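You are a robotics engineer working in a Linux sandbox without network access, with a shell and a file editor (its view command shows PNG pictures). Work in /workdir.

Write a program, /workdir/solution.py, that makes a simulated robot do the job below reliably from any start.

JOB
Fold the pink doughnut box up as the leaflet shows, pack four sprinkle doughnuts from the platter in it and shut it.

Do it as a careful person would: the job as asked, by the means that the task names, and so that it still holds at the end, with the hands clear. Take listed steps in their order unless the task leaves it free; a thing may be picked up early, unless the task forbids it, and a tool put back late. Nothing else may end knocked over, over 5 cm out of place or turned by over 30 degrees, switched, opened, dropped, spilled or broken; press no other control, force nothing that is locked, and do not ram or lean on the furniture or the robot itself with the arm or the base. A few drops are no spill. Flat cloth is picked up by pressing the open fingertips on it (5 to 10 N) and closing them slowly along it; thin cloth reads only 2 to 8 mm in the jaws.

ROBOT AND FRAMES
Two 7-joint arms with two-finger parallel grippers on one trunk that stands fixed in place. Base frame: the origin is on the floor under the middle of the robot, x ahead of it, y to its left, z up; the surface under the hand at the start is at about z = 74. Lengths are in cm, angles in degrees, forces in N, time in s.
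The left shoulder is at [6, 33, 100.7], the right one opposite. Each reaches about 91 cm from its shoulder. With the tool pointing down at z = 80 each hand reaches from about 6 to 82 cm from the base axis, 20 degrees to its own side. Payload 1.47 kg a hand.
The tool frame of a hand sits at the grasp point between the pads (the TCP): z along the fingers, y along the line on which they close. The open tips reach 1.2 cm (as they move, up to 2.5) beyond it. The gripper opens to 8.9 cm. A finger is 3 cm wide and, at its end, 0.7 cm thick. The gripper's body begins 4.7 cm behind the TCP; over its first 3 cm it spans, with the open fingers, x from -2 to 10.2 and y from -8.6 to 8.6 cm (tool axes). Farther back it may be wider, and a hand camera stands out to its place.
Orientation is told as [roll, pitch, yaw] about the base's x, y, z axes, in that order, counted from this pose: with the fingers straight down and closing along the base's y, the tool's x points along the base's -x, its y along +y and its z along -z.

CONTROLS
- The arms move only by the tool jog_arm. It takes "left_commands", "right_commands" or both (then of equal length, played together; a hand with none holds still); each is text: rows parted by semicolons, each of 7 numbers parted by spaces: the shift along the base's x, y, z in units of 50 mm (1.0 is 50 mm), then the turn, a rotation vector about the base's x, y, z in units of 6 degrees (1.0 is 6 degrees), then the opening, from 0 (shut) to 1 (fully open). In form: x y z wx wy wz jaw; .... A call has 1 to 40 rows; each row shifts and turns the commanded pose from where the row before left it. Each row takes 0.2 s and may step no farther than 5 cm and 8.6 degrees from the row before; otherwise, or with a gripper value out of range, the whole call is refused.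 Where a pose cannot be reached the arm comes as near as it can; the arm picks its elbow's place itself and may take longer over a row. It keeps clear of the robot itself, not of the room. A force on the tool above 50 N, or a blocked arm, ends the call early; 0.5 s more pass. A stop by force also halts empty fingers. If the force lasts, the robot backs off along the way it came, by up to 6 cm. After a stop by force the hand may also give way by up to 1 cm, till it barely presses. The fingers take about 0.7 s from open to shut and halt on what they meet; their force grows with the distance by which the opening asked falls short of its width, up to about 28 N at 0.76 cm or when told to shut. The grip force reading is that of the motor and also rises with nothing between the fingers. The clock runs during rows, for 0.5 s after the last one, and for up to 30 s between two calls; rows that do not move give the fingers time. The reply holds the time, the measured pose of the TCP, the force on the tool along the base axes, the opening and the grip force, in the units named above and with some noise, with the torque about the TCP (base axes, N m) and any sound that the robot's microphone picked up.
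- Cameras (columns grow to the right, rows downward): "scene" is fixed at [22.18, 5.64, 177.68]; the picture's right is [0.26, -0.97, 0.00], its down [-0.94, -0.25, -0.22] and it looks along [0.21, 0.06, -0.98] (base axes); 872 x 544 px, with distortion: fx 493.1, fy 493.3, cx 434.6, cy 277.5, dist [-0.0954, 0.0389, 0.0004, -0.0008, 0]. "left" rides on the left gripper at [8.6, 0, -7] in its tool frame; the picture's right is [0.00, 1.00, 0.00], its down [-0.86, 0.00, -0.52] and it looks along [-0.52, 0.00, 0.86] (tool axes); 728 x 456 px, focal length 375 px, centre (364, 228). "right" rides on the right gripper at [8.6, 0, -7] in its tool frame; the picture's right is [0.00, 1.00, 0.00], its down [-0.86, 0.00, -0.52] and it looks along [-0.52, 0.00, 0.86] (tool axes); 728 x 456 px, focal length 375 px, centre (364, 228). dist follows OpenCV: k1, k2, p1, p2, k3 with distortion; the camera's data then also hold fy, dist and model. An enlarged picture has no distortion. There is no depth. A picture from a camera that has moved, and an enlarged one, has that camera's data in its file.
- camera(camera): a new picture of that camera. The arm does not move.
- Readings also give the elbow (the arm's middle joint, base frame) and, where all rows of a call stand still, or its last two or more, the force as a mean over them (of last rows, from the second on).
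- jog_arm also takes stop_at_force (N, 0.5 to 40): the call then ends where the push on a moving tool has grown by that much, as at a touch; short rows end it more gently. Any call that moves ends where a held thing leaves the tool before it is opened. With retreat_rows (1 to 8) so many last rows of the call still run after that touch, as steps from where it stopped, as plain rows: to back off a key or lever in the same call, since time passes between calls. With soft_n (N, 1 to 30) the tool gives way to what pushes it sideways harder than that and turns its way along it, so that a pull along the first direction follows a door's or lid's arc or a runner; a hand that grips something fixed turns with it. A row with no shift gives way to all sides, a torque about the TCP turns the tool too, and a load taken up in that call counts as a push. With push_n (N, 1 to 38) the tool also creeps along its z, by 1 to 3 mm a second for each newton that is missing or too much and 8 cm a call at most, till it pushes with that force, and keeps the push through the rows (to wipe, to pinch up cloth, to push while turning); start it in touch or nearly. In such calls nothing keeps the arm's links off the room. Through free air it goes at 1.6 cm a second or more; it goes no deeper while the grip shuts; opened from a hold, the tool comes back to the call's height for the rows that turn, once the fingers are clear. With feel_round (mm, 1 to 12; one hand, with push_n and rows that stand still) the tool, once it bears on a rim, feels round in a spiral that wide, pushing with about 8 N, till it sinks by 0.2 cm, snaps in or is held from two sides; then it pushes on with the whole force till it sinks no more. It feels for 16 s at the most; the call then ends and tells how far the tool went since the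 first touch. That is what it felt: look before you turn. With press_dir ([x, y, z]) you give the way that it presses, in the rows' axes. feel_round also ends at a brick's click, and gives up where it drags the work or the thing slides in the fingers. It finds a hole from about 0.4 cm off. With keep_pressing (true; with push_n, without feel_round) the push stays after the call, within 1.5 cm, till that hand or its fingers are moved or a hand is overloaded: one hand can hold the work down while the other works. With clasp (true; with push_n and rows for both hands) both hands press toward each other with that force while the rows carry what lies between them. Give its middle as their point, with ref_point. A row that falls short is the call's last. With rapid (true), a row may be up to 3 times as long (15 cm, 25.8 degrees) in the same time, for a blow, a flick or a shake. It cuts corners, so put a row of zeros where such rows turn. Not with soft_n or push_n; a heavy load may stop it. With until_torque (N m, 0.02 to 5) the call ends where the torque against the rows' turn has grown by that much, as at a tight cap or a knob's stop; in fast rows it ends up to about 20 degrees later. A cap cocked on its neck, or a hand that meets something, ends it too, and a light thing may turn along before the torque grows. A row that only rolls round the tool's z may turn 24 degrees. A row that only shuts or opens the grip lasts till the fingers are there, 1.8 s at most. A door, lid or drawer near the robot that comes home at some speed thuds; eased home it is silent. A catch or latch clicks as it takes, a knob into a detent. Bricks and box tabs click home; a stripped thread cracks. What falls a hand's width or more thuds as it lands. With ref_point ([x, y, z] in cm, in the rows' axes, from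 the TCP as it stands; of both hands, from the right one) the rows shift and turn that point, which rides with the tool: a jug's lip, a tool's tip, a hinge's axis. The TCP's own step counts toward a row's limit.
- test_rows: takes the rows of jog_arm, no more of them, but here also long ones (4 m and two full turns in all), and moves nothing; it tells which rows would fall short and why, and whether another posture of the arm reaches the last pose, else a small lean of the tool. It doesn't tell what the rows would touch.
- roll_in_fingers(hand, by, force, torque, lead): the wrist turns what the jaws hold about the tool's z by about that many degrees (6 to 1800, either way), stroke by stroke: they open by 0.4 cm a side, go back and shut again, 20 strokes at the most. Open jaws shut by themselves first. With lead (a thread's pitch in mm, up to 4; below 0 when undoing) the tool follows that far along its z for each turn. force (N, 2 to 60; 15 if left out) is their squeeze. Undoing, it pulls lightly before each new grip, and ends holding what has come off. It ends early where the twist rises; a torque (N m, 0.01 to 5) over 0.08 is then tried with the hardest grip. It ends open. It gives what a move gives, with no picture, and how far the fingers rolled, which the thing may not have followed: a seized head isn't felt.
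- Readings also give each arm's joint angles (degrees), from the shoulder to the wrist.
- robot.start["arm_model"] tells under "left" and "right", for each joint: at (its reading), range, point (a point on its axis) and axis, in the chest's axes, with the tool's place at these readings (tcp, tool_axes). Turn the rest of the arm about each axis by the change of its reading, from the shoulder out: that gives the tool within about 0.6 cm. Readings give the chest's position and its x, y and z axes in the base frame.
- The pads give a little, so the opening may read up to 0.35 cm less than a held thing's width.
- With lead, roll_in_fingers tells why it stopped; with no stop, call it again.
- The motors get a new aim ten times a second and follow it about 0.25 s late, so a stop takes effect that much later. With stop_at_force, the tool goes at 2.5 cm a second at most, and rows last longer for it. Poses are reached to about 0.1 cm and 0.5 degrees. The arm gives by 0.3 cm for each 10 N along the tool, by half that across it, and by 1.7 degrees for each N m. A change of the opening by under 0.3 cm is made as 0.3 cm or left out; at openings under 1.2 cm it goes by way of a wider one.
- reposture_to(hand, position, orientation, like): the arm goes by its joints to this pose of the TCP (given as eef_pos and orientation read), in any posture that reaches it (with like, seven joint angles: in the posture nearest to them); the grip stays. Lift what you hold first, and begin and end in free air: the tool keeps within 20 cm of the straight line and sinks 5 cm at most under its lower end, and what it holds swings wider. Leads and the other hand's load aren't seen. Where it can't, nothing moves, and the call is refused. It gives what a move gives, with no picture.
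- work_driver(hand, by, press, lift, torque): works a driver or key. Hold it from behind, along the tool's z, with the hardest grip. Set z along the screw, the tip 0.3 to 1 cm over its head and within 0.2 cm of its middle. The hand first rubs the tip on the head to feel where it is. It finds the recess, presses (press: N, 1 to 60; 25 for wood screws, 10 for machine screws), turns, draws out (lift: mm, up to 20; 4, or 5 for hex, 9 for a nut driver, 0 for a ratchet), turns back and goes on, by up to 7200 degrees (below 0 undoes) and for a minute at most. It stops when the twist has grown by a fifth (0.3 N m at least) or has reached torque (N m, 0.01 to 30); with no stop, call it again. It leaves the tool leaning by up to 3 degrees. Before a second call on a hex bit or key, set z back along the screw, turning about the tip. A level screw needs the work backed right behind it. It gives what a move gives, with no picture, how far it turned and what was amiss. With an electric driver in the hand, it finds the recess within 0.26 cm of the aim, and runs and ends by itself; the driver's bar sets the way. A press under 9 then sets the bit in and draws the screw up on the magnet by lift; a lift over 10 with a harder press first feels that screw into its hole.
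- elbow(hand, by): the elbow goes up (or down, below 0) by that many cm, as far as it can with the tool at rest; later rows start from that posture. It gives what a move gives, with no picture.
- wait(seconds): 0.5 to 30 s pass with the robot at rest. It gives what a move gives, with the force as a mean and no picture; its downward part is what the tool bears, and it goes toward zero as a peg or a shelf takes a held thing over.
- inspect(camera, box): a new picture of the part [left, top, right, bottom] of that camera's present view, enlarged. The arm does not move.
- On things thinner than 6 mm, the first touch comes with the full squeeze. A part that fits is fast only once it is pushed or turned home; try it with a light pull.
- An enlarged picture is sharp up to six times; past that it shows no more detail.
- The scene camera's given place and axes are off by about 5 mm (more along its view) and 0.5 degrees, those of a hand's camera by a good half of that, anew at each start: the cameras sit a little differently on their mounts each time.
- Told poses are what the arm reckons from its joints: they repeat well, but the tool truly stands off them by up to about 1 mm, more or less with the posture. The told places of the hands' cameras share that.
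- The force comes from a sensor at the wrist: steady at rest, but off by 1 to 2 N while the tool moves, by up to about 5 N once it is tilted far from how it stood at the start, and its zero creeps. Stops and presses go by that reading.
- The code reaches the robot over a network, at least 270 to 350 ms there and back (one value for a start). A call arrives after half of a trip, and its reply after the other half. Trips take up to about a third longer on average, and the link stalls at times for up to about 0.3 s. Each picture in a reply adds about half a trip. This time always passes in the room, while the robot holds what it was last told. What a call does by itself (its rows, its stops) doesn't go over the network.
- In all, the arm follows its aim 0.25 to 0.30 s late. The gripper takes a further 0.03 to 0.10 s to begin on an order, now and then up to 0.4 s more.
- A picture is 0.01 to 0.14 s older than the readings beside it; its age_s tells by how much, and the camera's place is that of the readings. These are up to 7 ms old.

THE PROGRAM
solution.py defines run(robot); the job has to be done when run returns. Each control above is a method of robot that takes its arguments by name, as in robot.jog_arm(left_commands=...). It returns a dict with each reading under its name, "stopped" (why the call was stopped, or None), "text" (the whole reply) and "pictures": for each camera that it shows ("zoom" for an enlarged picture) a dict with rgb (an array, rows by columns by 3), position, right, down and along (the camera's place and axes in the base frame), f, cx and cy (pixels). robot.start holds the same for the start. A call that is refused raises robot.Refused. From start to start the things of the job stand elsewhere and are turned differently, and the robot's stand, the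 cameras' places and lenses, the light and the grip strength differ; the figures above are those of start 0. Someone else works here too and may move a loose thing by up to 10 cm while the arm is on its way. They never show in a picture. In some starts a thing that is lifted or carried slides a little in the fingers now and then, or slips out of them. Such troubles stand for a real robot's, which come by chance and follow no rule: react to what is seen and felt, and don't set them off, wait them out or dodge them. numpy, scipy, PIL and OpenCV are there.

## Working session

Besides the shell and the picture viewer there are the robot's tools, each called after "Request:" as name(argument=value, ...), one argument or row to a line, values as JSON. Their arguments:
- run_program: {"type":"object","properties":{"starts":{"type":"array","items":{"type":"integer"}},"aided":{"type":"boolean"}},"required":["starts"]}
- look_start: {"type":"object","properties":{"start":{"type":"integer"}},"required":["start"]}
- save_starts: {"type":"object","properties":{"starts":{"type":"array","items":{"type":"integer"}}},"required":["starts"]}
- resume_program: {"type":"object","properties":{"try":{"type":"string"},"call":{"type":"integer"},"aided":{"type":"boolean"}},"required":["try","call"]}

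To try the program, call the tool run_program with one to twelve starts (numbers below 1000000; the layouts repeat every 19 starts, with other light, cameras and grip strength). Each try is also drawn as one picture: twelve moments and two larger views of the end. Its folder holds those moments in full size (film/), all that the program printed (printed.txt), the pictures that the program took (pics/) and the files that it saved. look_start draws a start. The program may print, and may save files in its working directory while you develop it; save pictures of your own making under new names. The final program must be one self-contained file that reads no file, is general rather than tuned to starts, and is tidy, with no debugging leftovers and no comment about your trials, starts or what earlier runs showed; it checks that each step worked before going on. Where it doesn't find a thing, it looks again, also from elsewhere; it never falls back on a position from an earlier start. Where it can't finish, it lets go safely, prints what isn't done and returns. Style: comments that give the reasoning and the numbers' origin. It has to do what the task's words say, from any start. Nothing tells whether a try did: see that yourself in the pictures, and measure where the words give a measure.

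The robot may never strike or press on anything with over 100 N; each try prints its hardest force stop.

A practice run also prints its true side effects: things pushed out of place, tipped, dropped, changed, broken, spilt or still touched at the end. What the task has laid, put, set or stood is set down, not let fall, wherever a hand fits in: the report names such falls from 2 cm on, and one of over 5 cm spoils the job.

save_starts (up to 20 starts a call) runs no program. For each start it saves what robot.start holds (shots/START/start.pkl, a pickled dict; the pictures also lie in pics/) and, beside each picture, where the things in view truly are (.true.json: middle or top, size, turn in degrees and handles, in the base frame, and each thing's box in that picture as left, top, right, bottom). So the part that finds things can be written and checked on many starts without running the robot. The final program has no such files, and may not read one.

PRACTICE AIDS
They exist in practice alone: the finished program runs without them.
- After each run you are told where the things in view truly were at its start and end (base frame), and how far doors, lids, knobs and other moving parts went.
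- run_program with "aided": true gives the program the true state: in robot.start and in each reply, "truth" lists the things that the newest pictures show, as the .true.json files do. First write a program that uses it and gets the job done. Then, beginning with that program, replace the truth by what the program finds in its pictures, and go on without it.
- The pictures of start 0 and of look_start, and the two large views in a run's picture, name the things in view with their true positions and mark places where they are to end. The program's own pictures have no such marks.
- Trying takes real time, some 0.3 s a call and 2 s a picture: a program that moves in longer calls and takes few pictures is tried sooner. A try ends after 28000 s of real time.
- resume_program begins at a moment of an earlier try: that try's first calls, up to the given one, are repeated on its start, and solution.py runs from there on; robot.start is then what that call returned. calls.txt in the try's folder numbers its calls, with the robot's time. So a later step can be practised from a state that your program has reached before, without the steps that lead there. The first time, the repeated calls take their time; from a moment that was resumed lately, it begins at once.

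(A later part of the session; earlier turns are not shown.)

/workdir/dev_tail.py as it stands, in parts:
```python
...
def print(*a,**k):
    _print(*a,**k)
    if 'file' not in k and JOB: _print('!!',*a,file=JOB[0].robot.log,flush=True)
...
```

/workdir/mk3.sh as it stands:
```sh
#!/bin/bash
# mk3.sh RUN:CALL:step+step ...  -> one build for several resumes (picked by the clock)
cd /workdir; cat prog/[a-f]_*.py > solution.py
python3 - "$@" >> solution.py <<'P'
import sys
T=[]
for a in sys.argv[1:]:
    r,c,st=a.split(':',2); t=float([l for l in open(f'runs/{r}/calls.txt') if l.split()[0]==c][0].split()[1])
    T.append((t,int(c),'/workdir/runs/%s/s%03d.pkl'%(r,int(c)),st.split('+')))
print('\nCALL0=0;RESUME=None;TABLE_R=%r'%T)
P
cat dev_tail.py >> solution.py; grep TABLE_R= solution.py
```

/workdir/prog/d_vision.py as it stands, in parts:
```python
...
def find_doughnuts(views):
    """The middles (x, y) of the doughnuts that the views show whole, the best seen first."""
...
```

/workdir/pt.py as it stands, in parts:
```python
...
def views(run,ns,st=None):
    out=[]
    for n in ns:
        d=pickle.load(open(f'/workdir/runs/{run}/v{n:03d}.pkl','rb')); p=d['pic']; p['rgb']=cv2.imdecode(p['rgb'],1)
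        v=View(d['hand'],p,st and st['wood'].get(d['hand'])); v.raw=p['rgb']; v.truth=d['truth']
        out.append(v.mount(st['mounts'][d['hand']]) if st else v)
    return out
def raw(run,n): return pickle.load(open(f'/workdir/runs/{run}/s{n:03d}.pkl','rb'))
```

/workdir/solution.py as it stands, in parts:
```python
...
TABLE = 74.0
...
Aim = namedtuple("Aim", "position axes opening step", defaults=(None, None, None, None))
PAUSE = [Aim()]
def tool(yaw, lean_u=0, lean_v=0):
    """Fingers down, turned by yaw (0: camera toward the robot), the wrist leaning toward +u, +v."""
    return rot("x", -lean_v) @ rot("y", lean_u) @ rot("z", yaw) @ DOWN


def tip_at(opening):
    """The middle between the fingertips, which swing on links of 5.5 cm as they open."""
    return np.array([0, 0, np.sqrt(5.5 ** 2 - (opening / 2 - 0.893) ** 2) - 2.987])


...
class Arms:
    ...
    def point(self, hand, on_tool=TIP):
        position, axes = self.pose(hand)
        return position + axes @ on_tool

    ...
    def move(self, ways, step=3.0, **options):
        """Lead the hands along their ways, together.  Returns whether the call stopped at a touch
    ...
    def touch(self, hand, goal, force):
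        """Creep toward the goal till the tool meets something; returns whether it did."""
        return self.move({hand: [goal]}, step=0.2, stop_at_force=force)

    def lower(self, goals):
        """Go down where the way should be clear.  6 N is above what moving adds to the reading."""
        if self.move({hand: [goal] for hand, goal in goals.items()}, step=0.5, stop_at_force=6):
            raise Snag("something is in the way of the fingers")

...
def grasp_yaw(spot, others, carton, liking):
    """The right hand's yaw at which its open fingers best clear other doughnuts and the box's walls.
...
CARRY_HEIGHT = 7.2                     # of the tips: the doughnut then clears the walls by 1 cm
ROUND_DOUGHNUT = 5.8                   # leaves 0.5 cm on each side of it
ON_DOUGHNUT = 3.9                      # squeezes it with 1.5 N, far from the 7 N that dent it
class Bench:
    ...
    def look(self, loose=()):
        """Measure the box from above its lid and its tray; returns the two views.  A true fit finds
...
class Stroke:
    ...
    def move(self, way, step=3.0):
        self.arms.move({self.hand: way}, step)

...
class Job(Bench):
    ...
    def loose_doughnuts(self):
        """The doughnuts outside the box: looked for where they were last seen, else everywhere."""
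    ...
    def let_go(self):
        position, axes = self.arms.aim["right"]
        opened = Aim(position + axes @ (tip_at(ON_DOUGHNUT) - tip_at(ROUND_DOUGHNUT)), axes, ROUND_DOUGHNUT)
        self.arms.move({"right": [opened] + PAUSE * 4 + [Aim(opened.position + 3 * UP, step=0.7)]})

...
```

```bash
cd /workdir && sed -n 381,724p prog/f_job.py; cat dev_tail.py
```

```text
        def at(su, angle, height=1.3):
            c, s = cos_sin(angle)
            along, normal = np.array([-su * s, sv * c, 0]), np.array([-su * c, -sv * s, 0])
            behind = CARD / 2 + (fingers @ normal).max()
            return self.aim((su * SIDE_U, sv * EAR_V, height) + 4.2 * along - behind * normal, worker.axes)
        self.approach(worker, holder)
        self.take_hold(holder, 20)
        for su, name in names.items():
            first = min(self.carton.bends[name] - 25, 55)
            self.arms.move({worker.hand: [at(su, first, 9), at(su, first, 7)]})
            self.arms.lower({worker.hand: at(su, first)})
            self.expect({name: 91})
            self.arms.move({worker.hand: [at(su, a) for a in np.linspace(first, 180, 16)] + PAUSE * 2
                            + [at(su, a) for a in range(160, 50, -15)] + [at(su, 55, 9)]})

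    def push_sides(self):
        """Bending the ears leans the sides out; pushed 2 degrees past upright they stay upright."""
        _, worker, holder = EARS["front"]
        worker, holder = self.eased(worker, [(-12, -5), (12, -5)]), self.eased(holder)
        self.approach(worker, holder)
        self.take_hold(holder, 20)
        for su, at in SIDES.items():
            if self.carton.bends[at + " side"] < 88:
                # The bar behind the pad, 1.27 cm from the tool's axis, meets the side's top edge.
                lean = -2.8 * worker.axes[0, 2] / worker.axes[2, 2]
                away, near = ((su * u + lean, -5, 2.5) for u in (11.3, SIDE_U + 1.25))
                self.arms.move({worker.hand: [self.aim(away + 6.5 * UP, worker.axes)]})
                self.arms.lower({worker.hand: self.aim(away, worker.axes)})
                self.expect({at + " side": 90})
                self.arms.move({worker.hand: [self.aim(near, worker.axes, step=0.5)] + PAUSE * 2 + [
                    self.aim(away, worker.axes, step=1), self.aim(away + 6.5 * UP, worker.axes)]})

    def fold_front(self):
        """Front wall up, inner wall over the ears, tabs into their slots; they click as they go home."""
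        clicks = self.arms.clicks

        def shortfall():
            return max(86 - self.carton.bends["front wall"], 3 if self.arms.clicks == clicks else 0)

        def act():
            if self.carton.bends["front wall"] < 86:
                stroke, first = self.begin_flap("front wall", push=10, hold=28)
                stroke.carry(first, 95, push=10)
                self.fold_over()
                self.pinch_wall()
            else:
                self.approach(Post("right", (0, -7.7), tool(-180)))
            self.expect({"front wall": 90, "wall top": 90, "inner wall": 90})
            self.seat_wall()
        self.until(shortfall, act, ["front wall"], "the front wall")

    def fold_over(self):
        """The same finger tips the inner wall over the ears, about the wall's narrow top."""
        axes, way = tool(-180, -10, -15), []
        fingers = FINGERS @ axes.T
        for angle, radius in ((20, 3), (30, 3), (45, 2.5), (60, 2.5), (75, 2.5)):
            c, s = cos_sin(angle)
            along, normal = np.array([0, s, c]), np.array([0, c, -s])
            behind = (fingers[fingers @ along < 5.3 - radius] @ normal).max() - 0.1
            point = (-2, -WALL_V, WALL + CARD / 2) + (WALL_TOP + radius) * along - behind * normal
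            way += [self.aim(point, axes, step=1)] + PAUSE
        self.arms.move({"right": way})

    def pinch_wall(self):
        """The fingers slide down astride the double wall and close on it.  The tabs would jam on the
        floor short of their slots, so the fingers rise a little as they close, and take them along."""
        def astride(outer, opening, height):
            """The outer pad at v = outer, the tips at this height."""
            return self.aim((-1, outer + opening / 2, height), tool(-180), tip_at(opening), opening=opening)
        self.arms.move({"right": [astride(-5, 0, 7), astride(-4.2, 0, 7)]
                        + [astride(-4.2 - w, w, 7) for w in (1.3, 2.1, 3, 3.8, 4.6)] + PAUSE * 2}, step=1)
        def follow(*stops):
            for stop in stops:
                with suppress(Slip):       # card that yields between the pads feels like a loss
                    self.arms.move({"right": [astride(*stop)] + PAUSE * 3}, step=0.7)
        try:
            follow((-8.6, 4.5, 5.5), (-8.4, 4.4, 4), (-8.35, 4.2, 2.5), (-8.35, 3.7, 1.3), (-8.35, 3.2, 0.7))
            self.arms.move({"left": [Aim(*self.arms.pose("left"))]})      # from here on it only rests on the floor panel
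            follow((-8.35, 2.7, 0.9), (-8.35, 2.2, 1.2), (-8.35, 1.7, 1.5), (-8.35, 1.3, 1.8), (-8.35, 0.9, 1.9),
                   (-8.2, 0.5, 1.9), (-8.2, 0.5, 0.9), (-8.35, 1.25, 0.5), (-8.2, 0.6, 0.5))
            width = self.arms.reply["right_gripper_width"]
        finally:                           # half open, the fingers would wedge on the wall and lift the box
            with suppress(Slip):
                self.arms.move({"right": [astride(-8.8, 2, 0.8), *PAUSE * 2, astride(-9.8, 4, 0.8), *PAUSE * 3]})
        self.arms.rise({"right": 8})
        if not 0.7 < width < 1.2:
            raise Snag("the double wall is not 0.9 cm thick")

    def seat_wall(self):
        """3 N on the wall's top click the tabs in, and about 23 N square the top."""
        post = Post("right", (0, -7.7), tool(-180))
        self.arms.move({"right": [self.aim((*post.spot, 8), post.axes, opening=0)] + PAUSE * 4})
        self.arms.lower({post.hand: self.hover(post, 5.5)})
        give, point = self.give("right", TIP), np.array([*post.spot, 5.5])
        self.arms.move({"right": [aim for force in (3, 8, 15, 21, 27) for aim in
                                  (self.aim(point - force * give[:, 2], post.axes), *PAUSE * 2)]}, step=0.5)

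    def fold_lid_flaps(self):
        """The tuck is left well short of a right angle: sprung against the front wall, it holds the lid shut."""
        self.stage = LID_STAGE
        self.survey()
        self.make_room()
        self.look()
        for at in SIDES.values():
            self.fold_flap(at + " wing", top=171, least=88)
        self.fold_flap("tuck", top=124, least=52)

    def on_lid(self, wall, lid, radius, lean, press=0):
        """The left fingertip's front corner on the lid's outer face, this far from its crease, with the
        back wall and the lid at these angles."""
        def way(angle):
            return np.array([0, *cos_sin(angle)])
        point = (0, WALL_V, CARD / 2) + WALL * way(wall) + radius * way(wall + lid) - CARD / 2 * way(wall + lid + 90)
        point -= press * self.give("left", TIP)[:, 2]
        return self.aim(point, tool(270, 0, lean), TIP - (1.5, 0, 0), opening=0)

    def under_lid(self, wall, lid):
        """As the lid comes over, the finger stands up and moves toward the crease, out of the other's way.
        A lid that was bent before would fold before the wall rose, so it is pushed by the crease."""
        if self.carton.bends["lid"] > 30:
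            return self.on_lid(wall, lid, radius=2.5, lean=np.interp(wall + lid, (145, 160), (35, 20)))
        return self.on_lid(wall, lid, radius=np.interp(lid, (15, 30, 40, 50), (13.4, 12, 10, 7)),
                           lean=np.interp(wall + lid, (35, 95, 120, 140), (35, 15, 15, 10)))

    def tilt_lid(self):
        """The lid lies too flat to get under: pinch the tuck and swing it about the back wall's crease."""
        lean = rot("x", self.carton.bends["tuck"] - 90)

        def at(angle, opening, above=0):
            swing = rot("x", angle)
            point = (0, WALL_V, CARD / 2) + swing @ ((0, TUCK_V - WALL_V, 0) + (1.8 + above) * lean[:, 2])
            return self.aim(point, swing @ lean @ tool(180), opening=opening)
        first = self.carton.bends["back wall"] + 0.75 * self.carton.bends["lid"]
        self.approach(Post("left", (0, 32), lean @ tool(180)), WALL_HOLDER)
        self.take_hold(WALL_HOLDER, 15, WALL_HEIGHT)
        self.arms.move({"left": [at(first, 3, 7)] + PAUSE})
        self.arms.lower({"left": at(first, 3)})
        self.arms.move({"left": [at(first, 0)] + PAUSE * 3})
        try:
            self.expect({"back wall": 14, "lid": 3})
            self.arms.move({"left": [at(a, 0) for a in (*np.arange(first, 60, 4), 60, *range(60, 21, -4))]})
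        finally:
            self.arms.move({"left": [Aim(opening=3)] + PAUSE * 2})
        self.arms.move({"left": [at(22, 3, 6)]})

    def stand_lid(self):
        """The left finger slips under the lid and stands the back wall up; returns the way it took."""
        wall = max(self.carton.bends["back wall"] - 9, 6.8)    # any lower, the finger would meet the table
        lid = self.carton.bends["lid"] - 3
        way = [self.under_lid(a, max(lid, 5 * ramp(a, 80, 90))) for a in np.linspace(wall, 90, 8)]
        beside = way[0]._replace(position=way[0].position + 8 * self.carton.axes[:, 1])
        spot = self.carton.to_box(beside.position + beside.axes @ TIP)[:2]
        self.approach(Post("left", spot, self.carton.axes.T @ beside.axes), WALL_HOLDER)
        self.take_hold(WALL_HOLDER, 15, WALL_HEIGHT)
        self.arms.lower({"left": beside})
        self.arms.move({"left": way + [self.under_lid(90, max(lid, 15))] + PAUSE}, step=1.5)
        return [beside] + way

    def fold_back(self):
        """The ears keep the back wall from being overbent: stood up, it sinks back to 34 degrees."""
        def stand():
            way = self.stand_lid()
            self.expect({"back wall": 34, "lid": 4})
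            self.arms.move({"left": way[::-1]}, step=1.5)
        watch = ["back wall", "lid", "tuck"]
        self.headroom["left"] = LID_CLEAR
        self.until(lambda: 9 - self.carton.bends["back wall"], self.tilt_lid, watch, "the back wall", slack=2)
        self.until(lambda: 25 - self.carton.bends["back wall"], stand, watch, "the back wall")

    def pack(self):
        """One doughnut at a time.  Each round counts them anew, so a lost one is simply fetched again."""
        liking = -70
        for _ in range(14):
            seen = find_doughnuts(self.look())
            inside = [spot for spot in seen if np.abs(self.carton.to_box((*spot, 0))[:2]).max() < SIDE_U]
            places = self.carton.to_base([(*spot, 0) for spot, _ in SLOTS])[:, :2]
            free = [i for i, place in enumerate(places) if all(np.linalg.norm(place - spot) > 1.1 for spot in inside)]
            if not free:
                return
            strays = [spot for spot in inside if np.linalg.norm(places - spot, axis=1).min() > 1.1]
            try:
                if strays:
                    spot, others = strays[0], inside
                else:
                    others = self.loose_doughnuts()
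                    spot = min(others, key=lambda spot: np.linalg.norm(spot - self.carton.place[:2]))
                rest = [other for other in inside if other is not spot]
                slot = max(free, key=lambda i: min([5.5] + [np.linalg.norm(places[i] - other) for other in rest]))
                self.carry(self.pick(spot, others, liking), *SLOTS[slot])
            except Snag as snag:
                print(f"packing: {snag}; looking again")
                liking = -((50 - liking) % 150)        # try it from another side
        raise Snag("not all four doughnuts are in the box")

    def loose_doughnuts(self):
        """The doughnuts outside the box: looked for where they were last seen, else everywhere."""
        def outside(spots):
            return [spot for spot in spots if np.abs(self.carton.to_box((*spot, 0))[:2]).max() > SIDE_U]
        if outside(self.doughnuts):
            x, y = np.mean(outside(self.doughnuts), 0)
            self.doughnuts = find_doughnuts(self.views_from({"right": np.array([x, y - 7, TABLE + 32])}))
        if not outside(self.doughnuts):
            self.survey()
            self.look()
        if not outside(self.doughnuts):
            raise Snag("no doughnut is to be seen")
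        return outside(self.doughnuts)

    def pick(self, spot, others, liking):
        """Take the doughnut; returns the pose in which it was taken."""
        def over(height, opening):
            return Aim(np.r_[spot, TABLE + height] - axes @ tip_at(opening), axes, opening)
        for _ in range(4):                 # look once more from just above: it may have been moved
            axes = tool(grasp_yaw(spot, [other for other in others if np.linalg.norm(other - spot) > 3], self.carton, liking))
            self.arms.move({"right": [over(12, ROUND_DOUGHNUT), over(CARRY_HEIGHT, ROUND_DOUGHNUT)] + PAUSE * 2})
            view, aimed = self.view("right"), spot
            others = find_doughnuts([view])
            if not others:
                raise Snag("the doughnut is gone")
            spot = min(others, key=lambda spot: np.linalg.norm(spot - aimed))
            if np.linalg.norm(spot - aimed) < 1:
                break
        else:
            raise Snag("the doughnut does not stay in place")
        height = ground_under(view, spot) + GRIP_HEIGHT
        self.arms.move({"right": [over(CARRY_HEIGHT, ROUND_DOUGHNUT)]})
        self.arms.lower({"right": over(3.6, ROUND_DOUGHNUT)})
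        if self.arms.touch("right", over(height, ROUND_DOUGHNUT), 2):
            height = self.arms.point("right", tip_at(ROUND_DOUGHNUT))[2] - TABLE + 0.3
        self.arms.move({"right": [over(height, w) for w in (ROUND_DOUGHNUT, 5.2, 4.6, ON_DOUGHNUT)] + PAUSE * 3})
        if self.arms.reply["right_gripper_width"] > ON_DOUGHNUT + 0.25:
            self.let_go()
            raise Snag("a finger has caught on something")
        return over(height, ON_DOUGHNUT)

    def carry(self, taken, slot, yaw):
        """Carry the doughnut low over the wall and set it down in its place; or back where it was."""
        tip = tip_at(ON_DOUGHNUT)
        lifted = taken._replace(position=np.r_[taken.position[:2], TABLE + CARRY_HEIGHT + tip[2]])
        goal = self.aim((*slot, CARD + GRIP_HEIGHT - 0.25), tool(yaw), tip)
        try:
            self.arms.move({"right": [lifted._replace(step=1), self.aim((*slot, CARRY_HEIGHT), tool(yaw), tip)]
                            + PAUSE * 2}, step=1.5)
            self.make_sure([self.view(hand) for hand in HANDS])
        except Slip:
            raise
        except Snag:
            self.arms.move({"right": [lifted]}, step=1.5)
            goal = taken
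        self.arms.touch("right", goal, 3)
        self.let_go()

    def let_go(self):
        position, axes = self.arms.aim["right"]
        opened = Aim(position + axes @ (tip_at(ON_DOUGHNUT) - tip_at(ROUND_DOUGHNUT)), axes, ROUND_DOUGHNUT)
        self.arms.move({"right": [opened] + PAUSE * 4 + [Aim(opened.position + 3 * UP, step=0.7)]})

    def shut(self):
        """Shut is when the lid, let go, lies level on the tray: only the tuck inside it holds it there."""
        def gap():
            return 180 - self.carton.bends["back wall"] - self.carton.bends["lid"]

        def act():
            if gap() > 25:
                self.lower_lid()
                self.tuck_in()
            elif gap() > 10:               # the tuck's edge has caught on the front wall's top
                self.approach(Post("left", (0, 8), tool(270, 0, 20)), TUCK_PUSHER)
                self.arms.move({"left": [self.on_lid(90, 50, 2.5, 20)], "right": [self.pushing((0, -13, 9))]})
                self.tuck_in()
            else:
                self.press_lid()
        self.mishaps = [{"back wall": wall, "lid": lid, "tuck": 62} for wall, lid in ((20, 45), (50, 48), (85, 50))]
        self.until(lambda: gap() - 2, act, ["back wall", "lid", "tuck"], "the lid", tries=6, slack=2)

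    def pushing(self, point):
        """The right fingertip's upper edge at this point."""
        return self.aim(point, TUCK_PUSHER.axes, TIP - (0, PAD, 0))

    def lower_lid(self):
        """The left finger lowers the lid till the tuck hangs just above the front wall."""
        self.stand_lid()
        self.arms.move({"left": [self.under_lid(90, a) for a in (30, 40, 46) if a > self.carton.bends["lid"] - 3]
                        + PAUSE}, step=1.5)
        self.arms.move({"right": [self.pushing((0, -7.3, 7)), self.pushing((0, -13, 9))]})
        self.arms.move({"left": [self.under_lid(90, a) for a in (51, 56, 62, 67, 71)] + PAUSE * 2}, step=1)
        # With nothing to hold it, the box has crept toward the right hand by up to 1 cm.
        self.expect({"back wall": 90, "lid": 68})
        self.carton = fit_carton([self.view(hand) for hand in HANDS], self.carton, ["lid", "tuck"])

    def tuck_in(self):
        """The right finger pushes the tuck in behind the front wall while the left one shuts the lid."""
        def on_tuck(angle):
            """With the lid at 70 degrees: 3.7 cm down the tuck's outer face."""
            R, t = Carton((0, 0, 0), {"back wall": 90, "lid": 70, "tuck": angle}).frames()["tuck"]
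            return self.pushing(R @ (0, TUCK_V + 3.7, 0) + t - TABLE * UP)

        def flat(lid, press, inward=0.6):
            """The tip's 3 cm lie flat on the lid and on the back wall's top, so the hand's lean sets the
            lid's angle.  Pressing, and drawn inward, it keeps the push on the tuck from tipping the box."""
            aim = self.on_lid(90, lid, 2.5, 90 - lid, press)
            return aim._replace(position=aim.position - inward * self.carton.axes[:, 1])
        self.arms.move({"left": [flat(70, 0, 0), flat(70, 14, 0), flat(70, 17)] + PAUSE}, step=0.5)
        self.arms.move({"right": [on_tuck(angle) for angle in (20, 45, 60, 75, 88, 100, 110)] + PAUSE}, step=0.7)
        # The finger stays on the tuck till that is 2 cm deep, and yields as the lid's edge comes forward.
        stops = ((73, -6.4), (76, -6.6), (79, -6.95), (82, -7.25), (84, -7.4))
        self.arms.move({"left": [aim for lid, _ in stops for aim in (flat(lid, 20), *PAUSE)],
                        "right": [aim for _, v in stops for aim in (self.pushing((0, v, 6.7)), *PAUSE)]})
        self.arms.move({"right": [self.pushing((0, -13, 7.5))]})
        # Two degrees past level, since the back wall springs out by as much when it is let go.
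        self.expect({"back wall": 88, "lid": 92, "tuck": 87})
        self.arms.move({"left": [flat(lid, 20) for lid in (86, 89, 92)] + PAUSE * 3})

    def press_lid(self):
        """Press the lid's front down till it is level; 3 N do that, 10 N tell that something jams."""
        post = Post("right", (0, -5), tool(-180))
        self.approach(post)
        self.arms.move({"right": [self.aim((*post.spot, 10), post.axes)]})
        self.arms.touch("right", self.aim((*post.spot, WALL_HEIGHT - 0.2), post.axes), 10)
        self.expect({"back wall": 89, "lid": 91})

    def withdraw(self):
        with suppress(Snag):
            self.part()
            self.raise_cameras({hand: np.array(SURVEY[hand == "right"][hand]) for hand in HANDS})


def run(robot):
    job = Job(robot)
    steps = [("finding the blank", job.find_blank),
             ("sliding it within reach", job.make_room),
             ("the sides", job.fold_sides), ("the ears", job.fold_ears), ("the front wall", job.fold_front),
             ("the lid's flaps", job.fold_lid_flaps), ("the back wall", job.fold_back),
             ("packing the doughnuts", job.pack), ("shutting the lid", job.shut)]
    for done, (_, step) in enumerate(steps):
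        try:
            step()
        except Snag as snag:
            print(f"Stopped, as {snag}.  Not done:", ", ".join(what for what, _ in steps[done:]))
            break
    else:
        print("The box is folded, packed and shut.")
    job.withdraw()


# ---- dev only
import pickle, time, os, traceback
np.set_printoptions(suppress=True,precision=2,linewidth=200)
TN={'near side':'left side','far side':'right side','near front ear':'left front ear','far front ear':'right front ear','near back ear':'left back ear','far back ear':'right back ear','near wing':'left lid wing','far wing':'right lid wing','tuck':'lid flap'}
SH={'near side':'NS','far side':'FS','near front ear':'NFE','far front ear':'FFE','near back ear':'NBE','far back ear':'FBE','near wing':'NW','far wing':'FWi','tuck':'TU','front wall':'FW','wall top':'WT','inner wall':'IW','back wall':'BW','lid':'LID'}
class Spy:
    def __init__(s,robot):
        s.r=robot; s.T={}; s.n=CALL0; s.log=open('log.txt','w'); s.last={}; s.start=robot.start; s.Refused=robot.Refused; s.upd(robot.start); s.pics=[]; s.dn=[]
        if 'arm_model' not in s.start: s.start=dict(s.start,arm_model=pickle.load(open('/workdir/shots/3/start.pkl','rb'))['arm_model'])
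    def upd(s,r):
        for t in r.get('truth',[]): s.T[t['name'].replace('pink doughnut box ','')]=t
        s.dn=[t['centre'] for t in r.get('truth',[]) if t['name']=='sprinkle doughnut']
    def bends(s): return {n:s.T.get(TN.get(n,n),{}).get('now',0) for n in SH}
    def __getattr__(s,name):
        def call(**kw):
            import sys
            f=sys._getframe(1); who=[]
            while f and len(who)<3:
                if f.f_code.co_name not in('move','<listcomp>','<lambda>','act','until','wrapped'): who.append(f.f_code.co_name)
                f=f.f_back
            r=getattr(s.r,name)(**kw); s.n+=1; s.upd(r); out='%d %s'%(s.n,'<'.join(who))
            if name=='camera':
                p=dict(r['pictures'][kw['camera']]); p['rgb']=cv2.imencode('.png',p['rgb'])[1]
                pickle.dump(dict(n=s.n,hand=kw['camera'],pic=p,truth=dict(s.T),who=who),open('v%03d.pkl'%s.n,'wb'))
            elif JOB and JOB[0].carton:
                c=JOB[0].carton
                for h in HANDS:
                    if h+'_commands' in kw:
                        R=Rotation.from_euler('xyz',r[h+'_orientation'],degrees=True).as_matrix()@DOWN
                        out+=' %s%s F%s w%.1f'%(h[0],c.to_box(r[h+'_eef_pos']+R@tip_at(r[h+'_gripper_width'])).round(2 if 'edge' in who[0] or 'lift' in who[0] else 1),(r[h+'_contact_force']@c.axes).round(0),r[h+'_gripper_width'])
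                        if r[h+'_finger_force']>0.6 and r[h+'_gripper_width']>.2: out+=' g%.1f'%r[h+'_finger_force']
                    elif np.linalg.norm(r[h+'_contact_force'])>5: out+=' (%sF%s)'%(h[0],(r[h+'_contact_force']@c.axes).round(0))
            if name=='jog_arm' and (who[0]=='hold' or 'meet' in r['text'] or 'limit' in str(r['stopped'])):
                print('J',s.n,*[h[0]+str(np.round(r[h+'_joint angles']).astype(int))+str(np.round(r[h+'_elbow']).astype(int)) for h in HANDS],file=s.log)
            b=s.T.get('pink doughnut box')
            now={SH[k]:round(v) for k,v in s.bends().items()}
            if b: now['box']=(*b['centre'][:2],b['yaw'],b['tilt'])
            out+=' '+' '.join('%s%s'%(k,v) for k,v in now.items() if v!=s.last.get(k,0) and (k!='box' or 'box' not in s.last or np.abs(np.subtract(v,s.last[k])).max()>.15))
            if 'box' in now and 'box' in s.last and np.abs(np.subtract(now['box'],s.last['box'])).max()<=.15: now['box']=s.last['box']
            s.last=now
            extra=[l[:110] for l in r['text'].split('\n') if name!='camera' and not l.startswith(('clock','stops so','left_','right_','chest','left joints allow','right joints allow'))]
            print(out.replace('. ',' ').replace('.]',']').replace('  ',' '),' | '.join(extra),file=s.log,flush=True)
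            return r
        return call
JOB=[]
def _wrap(name):
    f=getattr(Bench,name)
    def wrapped(self,*a,**k):
        r=f(self,*a,**k); s=self.robot; c=self.carton; tb=s.bends(); b=s.T.get('pink doughnut box')
        loose=a[0] if a else ()
        line='== %d %s %s'%(s.n,name,c.place.round(1))+(' err%s'%(c.place-[*b['centre'][:2],b['yaw']]).round(1) if b else '')
        line+=' '+' '.join('%s %.0f/%.0f'%(SH[n],c.bends[n],tb[n]) for n in loose)
        line+=' ag%.2f'%agreement(r,c) if r else ' edge%.1f dn%d'%(self.room.edge,len(self.doughnuts))
        print(line,file=s.log,flush=True)
        pickle.dump(dict(place=c.place,bends=c.bends,mounts=self.mounts,wood=self.wood,room=(self.room.edge,self.room.distance),doughnuts=self.doughnuts,headroom=self.headroom),open('s%03d.pkl'%s.n,'wb'))
        return r
    setattr(Bench,name,wrapped)
_wrap('look'); _wrap('survey')
_init=Bench.__init__
def _i(self,robot): _init(self,robot); JOB[:]=[self]
Bench.__init__=_i
_print=print
def print(*a,**k):
    _print(*a,**k)
    if 'file' not in k and JOB: _print('!!',*a,file=JOB[0].robot.log,flush=True)
_run=run
def run(robot):
    global CALL0,RESUME,STEPS
    if 'TABLE_R' in globals(): _,CALL0,RESUME,STEPS=min(TABLE_R,key=lambda e:abs(e[0]-robot.start['clock']))
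    spy=Spy(robot); t=time.time()
    try:
        if not RESUME: _run(spy)
        else:
            j=Job(spy); st=pickle.load(open(RESUME,'rb'))
            j.carton=Carton(st['place'],st['bends']); j.mounts=st['mounts']; j.wood=st['wood']; j.doughnuts=st['doughnuts']; j.headroom=st['headroom']
            j.stage=LID_STAGE if CALL0>200 else TRAY_STAGE; j.room=Room.__new__(Room); j.room.edge,j.room.distance=st['room']
            for step in STEPS: eval('j.'+step+('' if '(' in step else '()'))
    except Exception: print(traceback.format_exc()[-700:])
    print('calls',spy.n,'real %.0f'%(time.time()-t),{SH[k]:round(v) for k,v in spy.bends().items()})
```

```bash
cd /workdir && ls runs/066_start22 | head -60; cat pt.py; tail -5 runs/066_start22/calls.txt; grep -n "32[4-8]" runs/066_start22/calls.txt | head
```

```text
calls.txt
film
film.png
log.txt
pics
printed.txt
s318.pkl
s331.pkl
s349.pkl
s357.pkl
s361.pkl
s377.pkl
solution.py
v317.pkl
v318.pkl
v320.pkl
v322.pkl
v330.pkl
v331.pkl
v333.pkl
v335.pkl
v341.pkl
v342.pkl
v348.pkl
v349.pkl
v351.pkl
v353.pkl
v354.pkl
v356.pkl
v357.pkl
v360.pkl
v361.pkl
v363.pkl
v369.pkl
v370.pkl
v376.pkl
v377.pkl
import glob,pickle,json,sys
src=''.join(open(f).read() for f in sorted(glob.glob('/workdir/prog/[a-f]_*.py')))
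exec(src)
np.set_printoptions(suppress=True,precision=1,linewidth=200)
def state(run,n):
    st=pickle.load(open(f'/workdir/runs/{run}/s{n:03d}.pkl','rb'))
    room=Room.__new__(Room); room.edge,room.distance=st['room']
    return Carton(st['place'],st['bends']),room
def views(run,ns,st=None):
    out=[]
    for n in ns:
        d=pickle.load(open(f'/workdir/runs/{run}/v{n:03d}.pkl','rb')); p=d['pic']; p['rgb']=cv2.imdecode(p['rgb'],1)
        v=View(d['hand'],p,st and st['wood'].get(d['hand'])); v.raw=p['rgb']; v.truth=d['truth']
        out.append(v.mount(st['mounts'][d['hand']]) if st else v)
    return out
def raw(run,n): return pickle.load(open(f'/workdir/runs/{run}/s{n:03d}.pkl','rb'))
373 925.6 s jog_arm
374 927.3 s jog_arm
375 930.2 s jog_arm
376 930.6 s camera
377 931.1 s camera
127:127 324.6 s jog_arm
128:128 328.1 s jog_arm
324:324 811.0 s jog_arm
325:325 814.3 s jog_arm
326:326 817.2 s jog_arm
327:327 822.4 s jog_arm
328:328 824.1 s jog_arm
```

```bash
cd /workdir && cat > /tmp/m.py <<'E'
exec(open('/workdir/pt.py').read())
st=raw('066_start22',318)
vs=views('066_start22',[320,322,331,333,335,353],st)
im=np.vstack([np.hstack([v.raw for v in vs[i:i+2]]) for i in (0,2,4)])
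cv2.imwrite('/tmp/m.png',im[...,::-1])
for v in vs: print(v.hand,[s.round(1) for s in find_doughnuts([v])])
t=vs[1].truth
for k in t:
    if 'platter' in k or 'doughnut'==k[-8:]: print(k,t[k])
E
python3 /tmp/m.py
```

```text
right [array([ 43.7, -23.5]), array([ 50.6, -19.8])]
right [array([ 50.6, -20.2]), array([ 43.5, -23.6])]
right [array([47. , 17.9]), array([40.4, 18.1]), array([49.5,  3.8])]
right [array([ 43.7, -23.4])]
right [array([ 43.6, -23.8])]
left []
sprinkle doughnut {'name': 'sprinkle doughnut', 'centre': [50.7, -20.0, 75.7], 'size': [4.9, 4.7, 2.3], 'yaw': -11.0, 'tilt': 0, 'foot_top_z': [74.6, 76.9]}
platter {'name': 'platter', 'centre': [45.5, -18.4, 74.9], 'size': [19.2, 19.2, 1.8], 'yaw': -151.0, 'tilt': 0, 'foot_top_z': [74.0, 75.8]}
```

View /tmp/m.png

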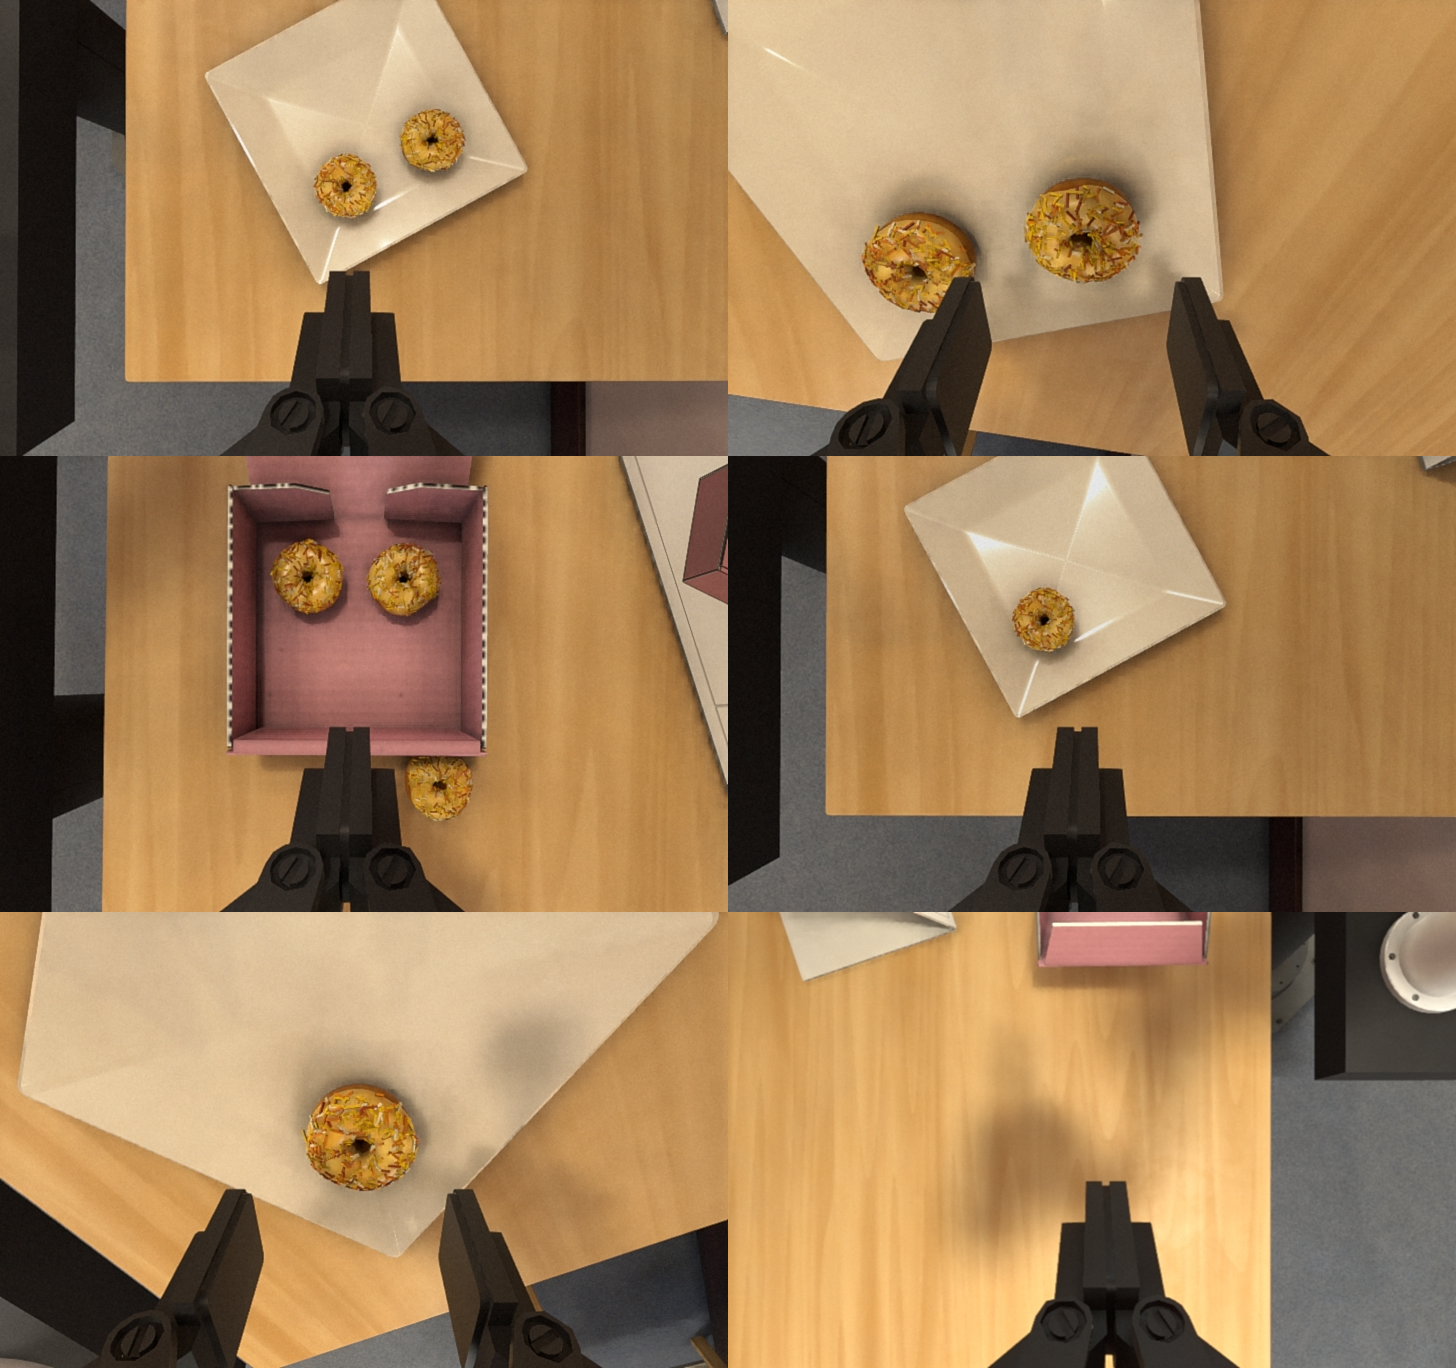

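```bash
cd /workdir && for r in runs/05[578]* runs/061*; do echo -n "$(basename $r): "; grep -E "^[0-9]+ pick<" $r/log.txt | grep -v "w5.8" | sed -E 's/.*r\[ *(-?[0-9.]+) +(-?[0-9.]+) +(-?[0-9.]+) *\] F(\[[^]]*\]) (w[0-9.]+)( g[0-9.]+)?.*/z\3 \5\6;/' | tr '\n' ' '; grep -c "left the tool" $r/log.txt; done; ./lg 061_start22 318 332
```

```text
055_start3: z1.3 w3.7 g1.1; z1.2 w3.7 g2.0; z1.1 w3.7 g1.3; z1.2 w3.7 g0.8; 1
057_start12: z1.1 w4.0 g0.8; z1.2 w4.0 g1.2; z1.1 w3.7 g1.0; z1.1 w3.9 g1.0; 0
057_start2: 2
057_start4: z1.2 w3.9 g0.8; z1.2 w3.7 g0.8; z1.1 w3.7 g1.4; z1.2 w3.6 g1.2; 2
057_start8: z1.2 w3.8 g1.2; z1.1 w3.7 g2.0; z1.2 w3.9 g0.9; z1.1 w3.7 g1.3; 0
058_start0: z1.1 w3.6 g0.9; z1.1 w3.7 g1.2; z1.2 w3.7 g1.3; z1.2 w3.6 g0.8; 0
058_start1: z1.1 w3.9 g1.2; z1.2 w3.9 g1.6; z1.1 w3.9 g1.4; z1.2 w3.9 g0.8; 0
058_start10: z1.1 w3.8 g0.9; z1.3 w3.8 g0.9; z1.2 w3.8 g1.0; z1.4 w3.8 g1.4; 1
058_start11: z1.1 w3.7 g1.0; z1.2 w3.7 g2.0; z1.1 w3.7 g1.3; z1.1 w3.7 g1.9; 0
058_start13: z1 w3.7 g1.5; z1.1 w4.0 g0.8; z1.1 w3.7 g1.6; z1.1 w3.7 g1.9; 0
058_start15: z1.2 w3.6 g1.0; z1.2 w3.7 g1.5; z1.1 w3.7 g1.5; z1.2 w3.6; 2
058_start21: z1.2 w3.7 g1.7; z1.2 w3.7 g2.2; z1 w3.7 g1.4; z1.3 w3.7 g1.3; 0
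058_start6: 0
061_start13: z1.2 w3.6 g1.6; z1.1 w3.6 g1.5; z1 w3.7 g1.9; z1.1 w3.7 g2.3; 1
061_start22: z1.1 w3.7 g1.8; z1.2 w3.7 g1.8; z1.1 w4.3 g5.2; z1.3 w3.7 g2.5; 2
061_start24: z1.1 w3.9 g1.2; z1.2 w3.9 g1.3; z1.1 w3.9 g1.1; z1.3 w3.8 g0.8; 0
061_start26: z1 w3.7 g1.3; z1.3 w3.7 g2.0; z1.2 w3.9 g1.4; z1.2 w3.7 g1.9; 1
061_start28: z1.2 w4.0 g0.9; z1.2 w4.0 g1.5; z1.2 w4.0 g1.5; z1.3 w4.0; 0
061_start33: z1.2 w3.7 g1.5; z1.1 w3.7 g2.1; z1.1 w3.7 g2.1; z1.3 w3.6 g1.3; 2
061_start35: z0.9 w3.9 g1.2; z1 w3.8 g1.7; z1.1 w3.9 g1.2; z1.1 w3.8; 2
061_start36: z1 w3.6 g1.6; z1.2 w3.6 g0.9; z1.1 w3.7 g1.5; z1.2 w3.6 g1.0; 1
061_start37: z1.1 w3.7; z1.3 w3.8 g1.5; z1.2 w3.9 g1.3; z1.2 w3.9 g1.4; 2
061_start6: 0
319 pick r[ 6.3 -35.1  7 ] F[ 0 0 1] w5.8  
320 lower r[ 6.3 -35.1  3.6] F[ 0 0 1] w5.8  
321 touch r[ 6.3 -35  0.9] F[0 -1 2] w5.8  ST 16 : touch
322 pick r[ 6.4 -35.1  1.1] F[0 -1 1] w4.3 g5.2  
323 carry r[ 3.1 -3.2 7 ] F[ 0 0 1] w4.3 g4.9  
325 rise l[0 22.5 24 ] F[1 0 0] r[ 3.2 -3.3 13.2] F[ 0 -1 1] w4.3 g4.9  
326 travel r[ 3.1 -8.1 13.1] F[ 0 -1 1] w4.3 g5.1  
327 travel l[0 22.5 23.5] F[0 1 0] r[ 0 -6.7 15.6] F[ 0 -1 0] w3.9 g12.0  
330 travel r[ 3 -46  19.5] F[ 0 -1 0] w3.9 g11.1  
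332 pick r[ -0.5 -38.3  7.1] F[ 0 0 1] w5.8  
```

```bash
cd /workdir && ./mk3.sh "061_start22:314:probe" && cat >> solution.py <<'E'

def probe(self):
    self.look(); others=self.loose_doughnuts(); spot=min(others, key=lambda spot: np.linalg.norm(spot - self.carton.place[:2]))
    def over(height, opening): return Aim(np.r_[spot, TABLE + height] - axes @ tip_at(opening), axes, opening)
    def tell(tag):
        r=self.arms.reply; v=self.view('right')
        print(tag,self.robot.n,r['right_gripper_width'],r['right_finger_force'],r['right_contact_force'],r['right_wrist_torque'],self.arms.point('right',tip_at(r['right_gripper_width'])),[(t['centre'],t.get('tilt')) for t in r['truth'] if t['name']=='sprinkle doughnut' and t['centre'][1]<0])
    axes = tool(grasp_yaw(spot, [o for o in others if np.linalg.norm(o - spot) > 3], self.carton, -70))
    self.arms.move({"right": [over(12, ROUND_DOUGHNUT), over(CARRY_HEIGHT, ROUND_DOUGHNUT)] + PAUSE * 2})
    view=self.view('right'); aimed=spot; spot=min(find_doughnuts([view]), key=lambda s: np.linalg.norm(s - aimed))
    height=1.35
    self.arms.move({"right": [over(CARRY_HEIGHT, ROUND_DOUGHNUT)]})
    self.arms.lower({"right": over(3.6, ROUND_DOUGHNUT)}); tell('high')
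    self.arms.touch("right", over(height, ROUND_DOUGHNUT), 2); tell('down')
    self.arms.move({"right": [over(height, w) for w in (ROUND_DOUGHNUT, 5.2, 4.6, ON_DOUGHNUT)] + PAUSE * 3}); tell('closed')
    self.arms.move({"right": PAUSE * 5}); tell('closed')
    self.let_go(); tell('let go')
    self.arms.touch("right", over(height, ROUND_DOUGHNUT), 2); tell('down')
    for w in (5.3,4.8,4.35,3.9):
        self.arms.move({"right": [over(height, w)] + PAUSE * 3}); tell(w)
    self.arms.move({"right": [over(3, 3.9)] + PAUSE * 3},step=1); tell('up')
Job.probe=probe
E
```

```text
CALL0=0;RESUME=None;TABLE_R=[(794.9, 314, '/workdir/runs/061_start22/s314.pkl', ['probe'])]
```

Request:
resume_program(
  try="061_start22",
  call=314,
  aided=true,
)

```text
start 22: the program ran to its end; ended at 842 s after 31 calls; force stops 0; side effects: takeaway doughnut is still touched; picture: runs/067_start22/film.png
truly, at the start (base frame, cm): pink doughnut box middle [44.5, 15.9, 74.1], turned 9.0 degrees; sprinkle doughnut middle [40.2, -16.9, 75.7], turned -81.0 degrees; pink doughnut box inside top [44.5, 16.1, 74.3], turned 9.0 degrees; sprinkle doughnut middle [50.7, -20.0, 75.7], turned -11.0 degrees; sprinkle doughnut middle [43.9, -23.6, 75.7], turned 59.0 degrees; sprinkle doughnut middle [47.1, -13.1, 75.7], turned -151.0 degrees; platter middle [45.5, -18.4, 74.9], turned -151.0 degrees; pink doughnut box front wall middle [46.2, 5.3, 74.1], turned to -0.0 degrees (shut 90.0, open 0.0); pink doughnut box wall top middle [46.7, 2.5, 74.1], turned to -0.0 degrees (shut 90.0, open 0.0); pink doughnut box left side middle [34.5, 14.3, 74.1], turned to -0.0 degrees (shut 90.0, open 0.0); pink doughnut box inner wall middle [47.1, -0.3, 74.1], turned to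 0.0 degrees (shut 90.0, open 0.0); pink doughnut box left front ear middle [36.1, 3.7, 74.1], turned to -0.0 degrees (shut 90.0, open 0.0); pink doughnut box right side middle [54.6, 17.5, 74.1], turned to -0.0 degrees (shut 90.0, open 0.0); pink doughnut box right front ear middle [56.3, 6.9, 74.1], turned to -0.0 degrees (shut 90.0, open 0.0); pink doughnut box back wall middle [42.9, 26.5, 74.1], turned to -0.0 degrees (shut 90.0, open 0.0); pink doughnut box left back ear middle [32.8, 24.9, 74.1], turned to 0.0 degrees (shut 90.0, open 0.0)
truly, at the end (base frame, cm): pink doughnut box middle [44.0, 14.8, 74.1], turned 0.0 degrees; sprinkle doughnut middle [47.0, 18.1, 75.5]; pink doughnut box inside top [44.0, 14.9, 74.3], turned 0.0 degrees; sprinkle doughnut middle [40.4, 18.0, 75.5]; sprinkle doughnut middle [43.9, -23.6, 75.7], turned 59.0 degrees; sprinkle doughnut middle [50.0, -18.1, 77.3]; platter middle [45.5, -18.4, 74.9], turned -151.0 degrees; pink doughnut box lid flap middle [43.8, 38.6, 88.5], turned to 66.1 degrees (shut 90.0, open 0.0); pink doughnut box lid middle [43.8, 33.2, 81.7], turned to 5.0 degrees (shut 90.0, open 0.0); pink doughnut box left lid wing middle [36.7, 32.1, 83.5], turned to 92.3 degrees (shut 90.0, open 0.0); pink doughnut box right lid wing middle [50.9, 32.3, 83.5], turned to 91.9 degrees (shut 90.0, open 0.0); pink doughnut box back wall middle [43.9, 25.1, 75.6], turned to 33.5 degrees (shut 90.0, open 0.0); pink doughnut box front wall middle [44.0, 6.6, 76.7], turned to 89.4 degrees (shut 90.0, open 0.0); pink doughnut box wall top middle [44.0, 6.9, 79.2], turned to 91.0 degrees (shut 90.0, open 0.0); pink doughnut box left back ear middle [39.1, 22.7, 76.7], turned to 87.4 degrees (shut 90.0, open 0.0); pink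 doughnut box right back ear middle [48.7, 22.8, 76.7], turned to 86.8 degrees (shut 90.0, open 0.0)
truly, parts that move: pink doughnut box front wall turns from 90 (shut) to 0 (open) degrees: -0 at the start, -0 to 89.4 on the way, 89.4 at the end; pink doughnut box wall top turns from 90 (shut) to 0 (open) degrees: -0 at the start, -0 to 91 on the way, 91 at the end; pink doughnut box left side turns from 90 (shut) to 0 (open) degrees: -0 at the start, -0 to 89.9 on the way, 89.9 at the end; pink doughnut box inner wall turns from 90 (shut) to 0 (open) degrees: 0 at the start, 0 to 88.2 on the way, 88.2 at the end; pink doughnut box left front ear turns from 90 (shut) to 0 (open) degrees: -0 at the start, -0 to -0 on the way, -0 at the end; pink doughnut box right side turns from 90 (shut) to 0 (open) degrees: -0 at the start, -0 to 89.9 on the way, 89.9 at the end; pink doughnut box right front ear turns from 90 (shut) to 0 (open) degrees: -0 at the start, -0 to -0 on the way, -0 at the end; pink doughnut box back wall turns from 90 (shut) to 0 (open) degrees: -0 at the start, -0 to 33.5 on the way, 33.5 at the end
high 325 5.8 0.0 [0.4, -0.5, 1.4] [0.06, 0.06, 0.0] [ 50.53 -20.2   77.55] [([43.9, -23.6, 75.7], 0), ([50.7, -20.0, 75.7], 0)]
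down 327 5.8 0.0 [0.3, -0.8, 1.6] [0.1, 0.04, 0.0] [ 50.55 -20.23  75.27] [([43.9, -23.6, 75.7], 0), ([50.7, -20.0, 75.7], 0)]
closed 329 3.92 1.2 [0.3, -1.2, 2.3] [0.14, -0.1, 0.07] [ 50.56 -20.22  75.3 ] [([43.9, -23.6, 75.7], 0), ([50.8, -20.2, 76.5], None)]
closed 331 3.92 0.1 [0.2, -0.4, 2.1] [0.05, 0.01, 0.01] [ 50.55 -20.23  75.29] [([43.9, -23.6, 75.7], 0), ([50.7, -20.0, 76.5], None)]
let go 333 5.8 0.0 [0.2, -0.2, 1.1] [0.02, 0.03, 0.01] [ 50.54 -20.18  78.25] [([43.9, -23.6, 75.7], 0), ([49.6, -18.4, 75.8], None)]
down 335 5.8 0.4 [0.1, -0.8, 2.0] [0.09, 0.06, 0.01] [ 50.52 -20.23  75.25] [([43.9, -23.6, 75.7], 0), ([49.4, -18.4, 75.9], None)]
5.3 337 5.33 0.9 [0.1, -0.6, 1.8] [0.06, 0.06, 0.01] [ 50.5  -20.25  75.3 ] [([43.9, -23.6, 75.7], 0), ([49.6, -18.4, 75.9], None)]
4.8 339 4.82 0.6 [0.1, -0.7, 1.8] [0.07, 0.07, 0.02] [ 50.49 -20.25  75.24] [([43.9, -23.6, 75.7], 0), ([49.8, -18.3, 75.9], None)]
4.35 341 4.36 0.1 [-0.1, -0.6, 1.7] [0.05, 0.04, 0.01] [ 50.48 -20.28  75.28] [([43.9, -23.6, 75.7], 0), ([50.0, -18.2, 75.9], None)]
3.9 343 3.67 1.0 [0.0, -0.5, 1.4] [0.03, 0.06, 0.01] [ 50.48 -20.27  75.23] [([43.9, -23.6, 75.7], 0), ([50.0, -18.2, 75.9], None)]
up 345 3.67 0.7 [0.2, -0.5, 0.8] [0.05, 0.02, 0.0] [ 50.52 -20.22  76.88] [([43.9, -23.6, 75.7], 0), ([50.0, -18.1, 77.3], None)]
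calls 345 real 117 {'NS': 90, 'FS': 90, 'NFE': 0, 'FFE': 0, 'NBE': 87, 'FBE': 87, 'NW': 92, 'FWi': 92, 'TU': 66, 'FW': 89, 'WT': 91, 'IW': 88, 'BW': 34, 'LID': 5}
```

```bash
cd /workdir && cat > /tmp/m.py <<'E'
exec(open('/workdir/pt.py').read())
st=raw('066_start22',318)
import os
ns=sorted(int(f[1:4]) for f in os.listdir('runs/067_start22') if f[0]=='v')
print(ns)
vs=views('067_start22',[325,327,329,331,333,335,343,345],st)
cr=[cv2.resize(v.raw[130:456,190:540],None,fx=1.1,fy=1.1) for v in vs]
im=np.vstack([np.hstack(cr[i:i+4]) for i in (0,4)])
cv2.imwrite('/tmp/m.png',im[...,::-1])
E
python3 /tmp/m.py
```

```text
[317, 318, 320, 322, 325, 327, 329, 331, 333, 335, 337, 339, 341, 343, 345]
```

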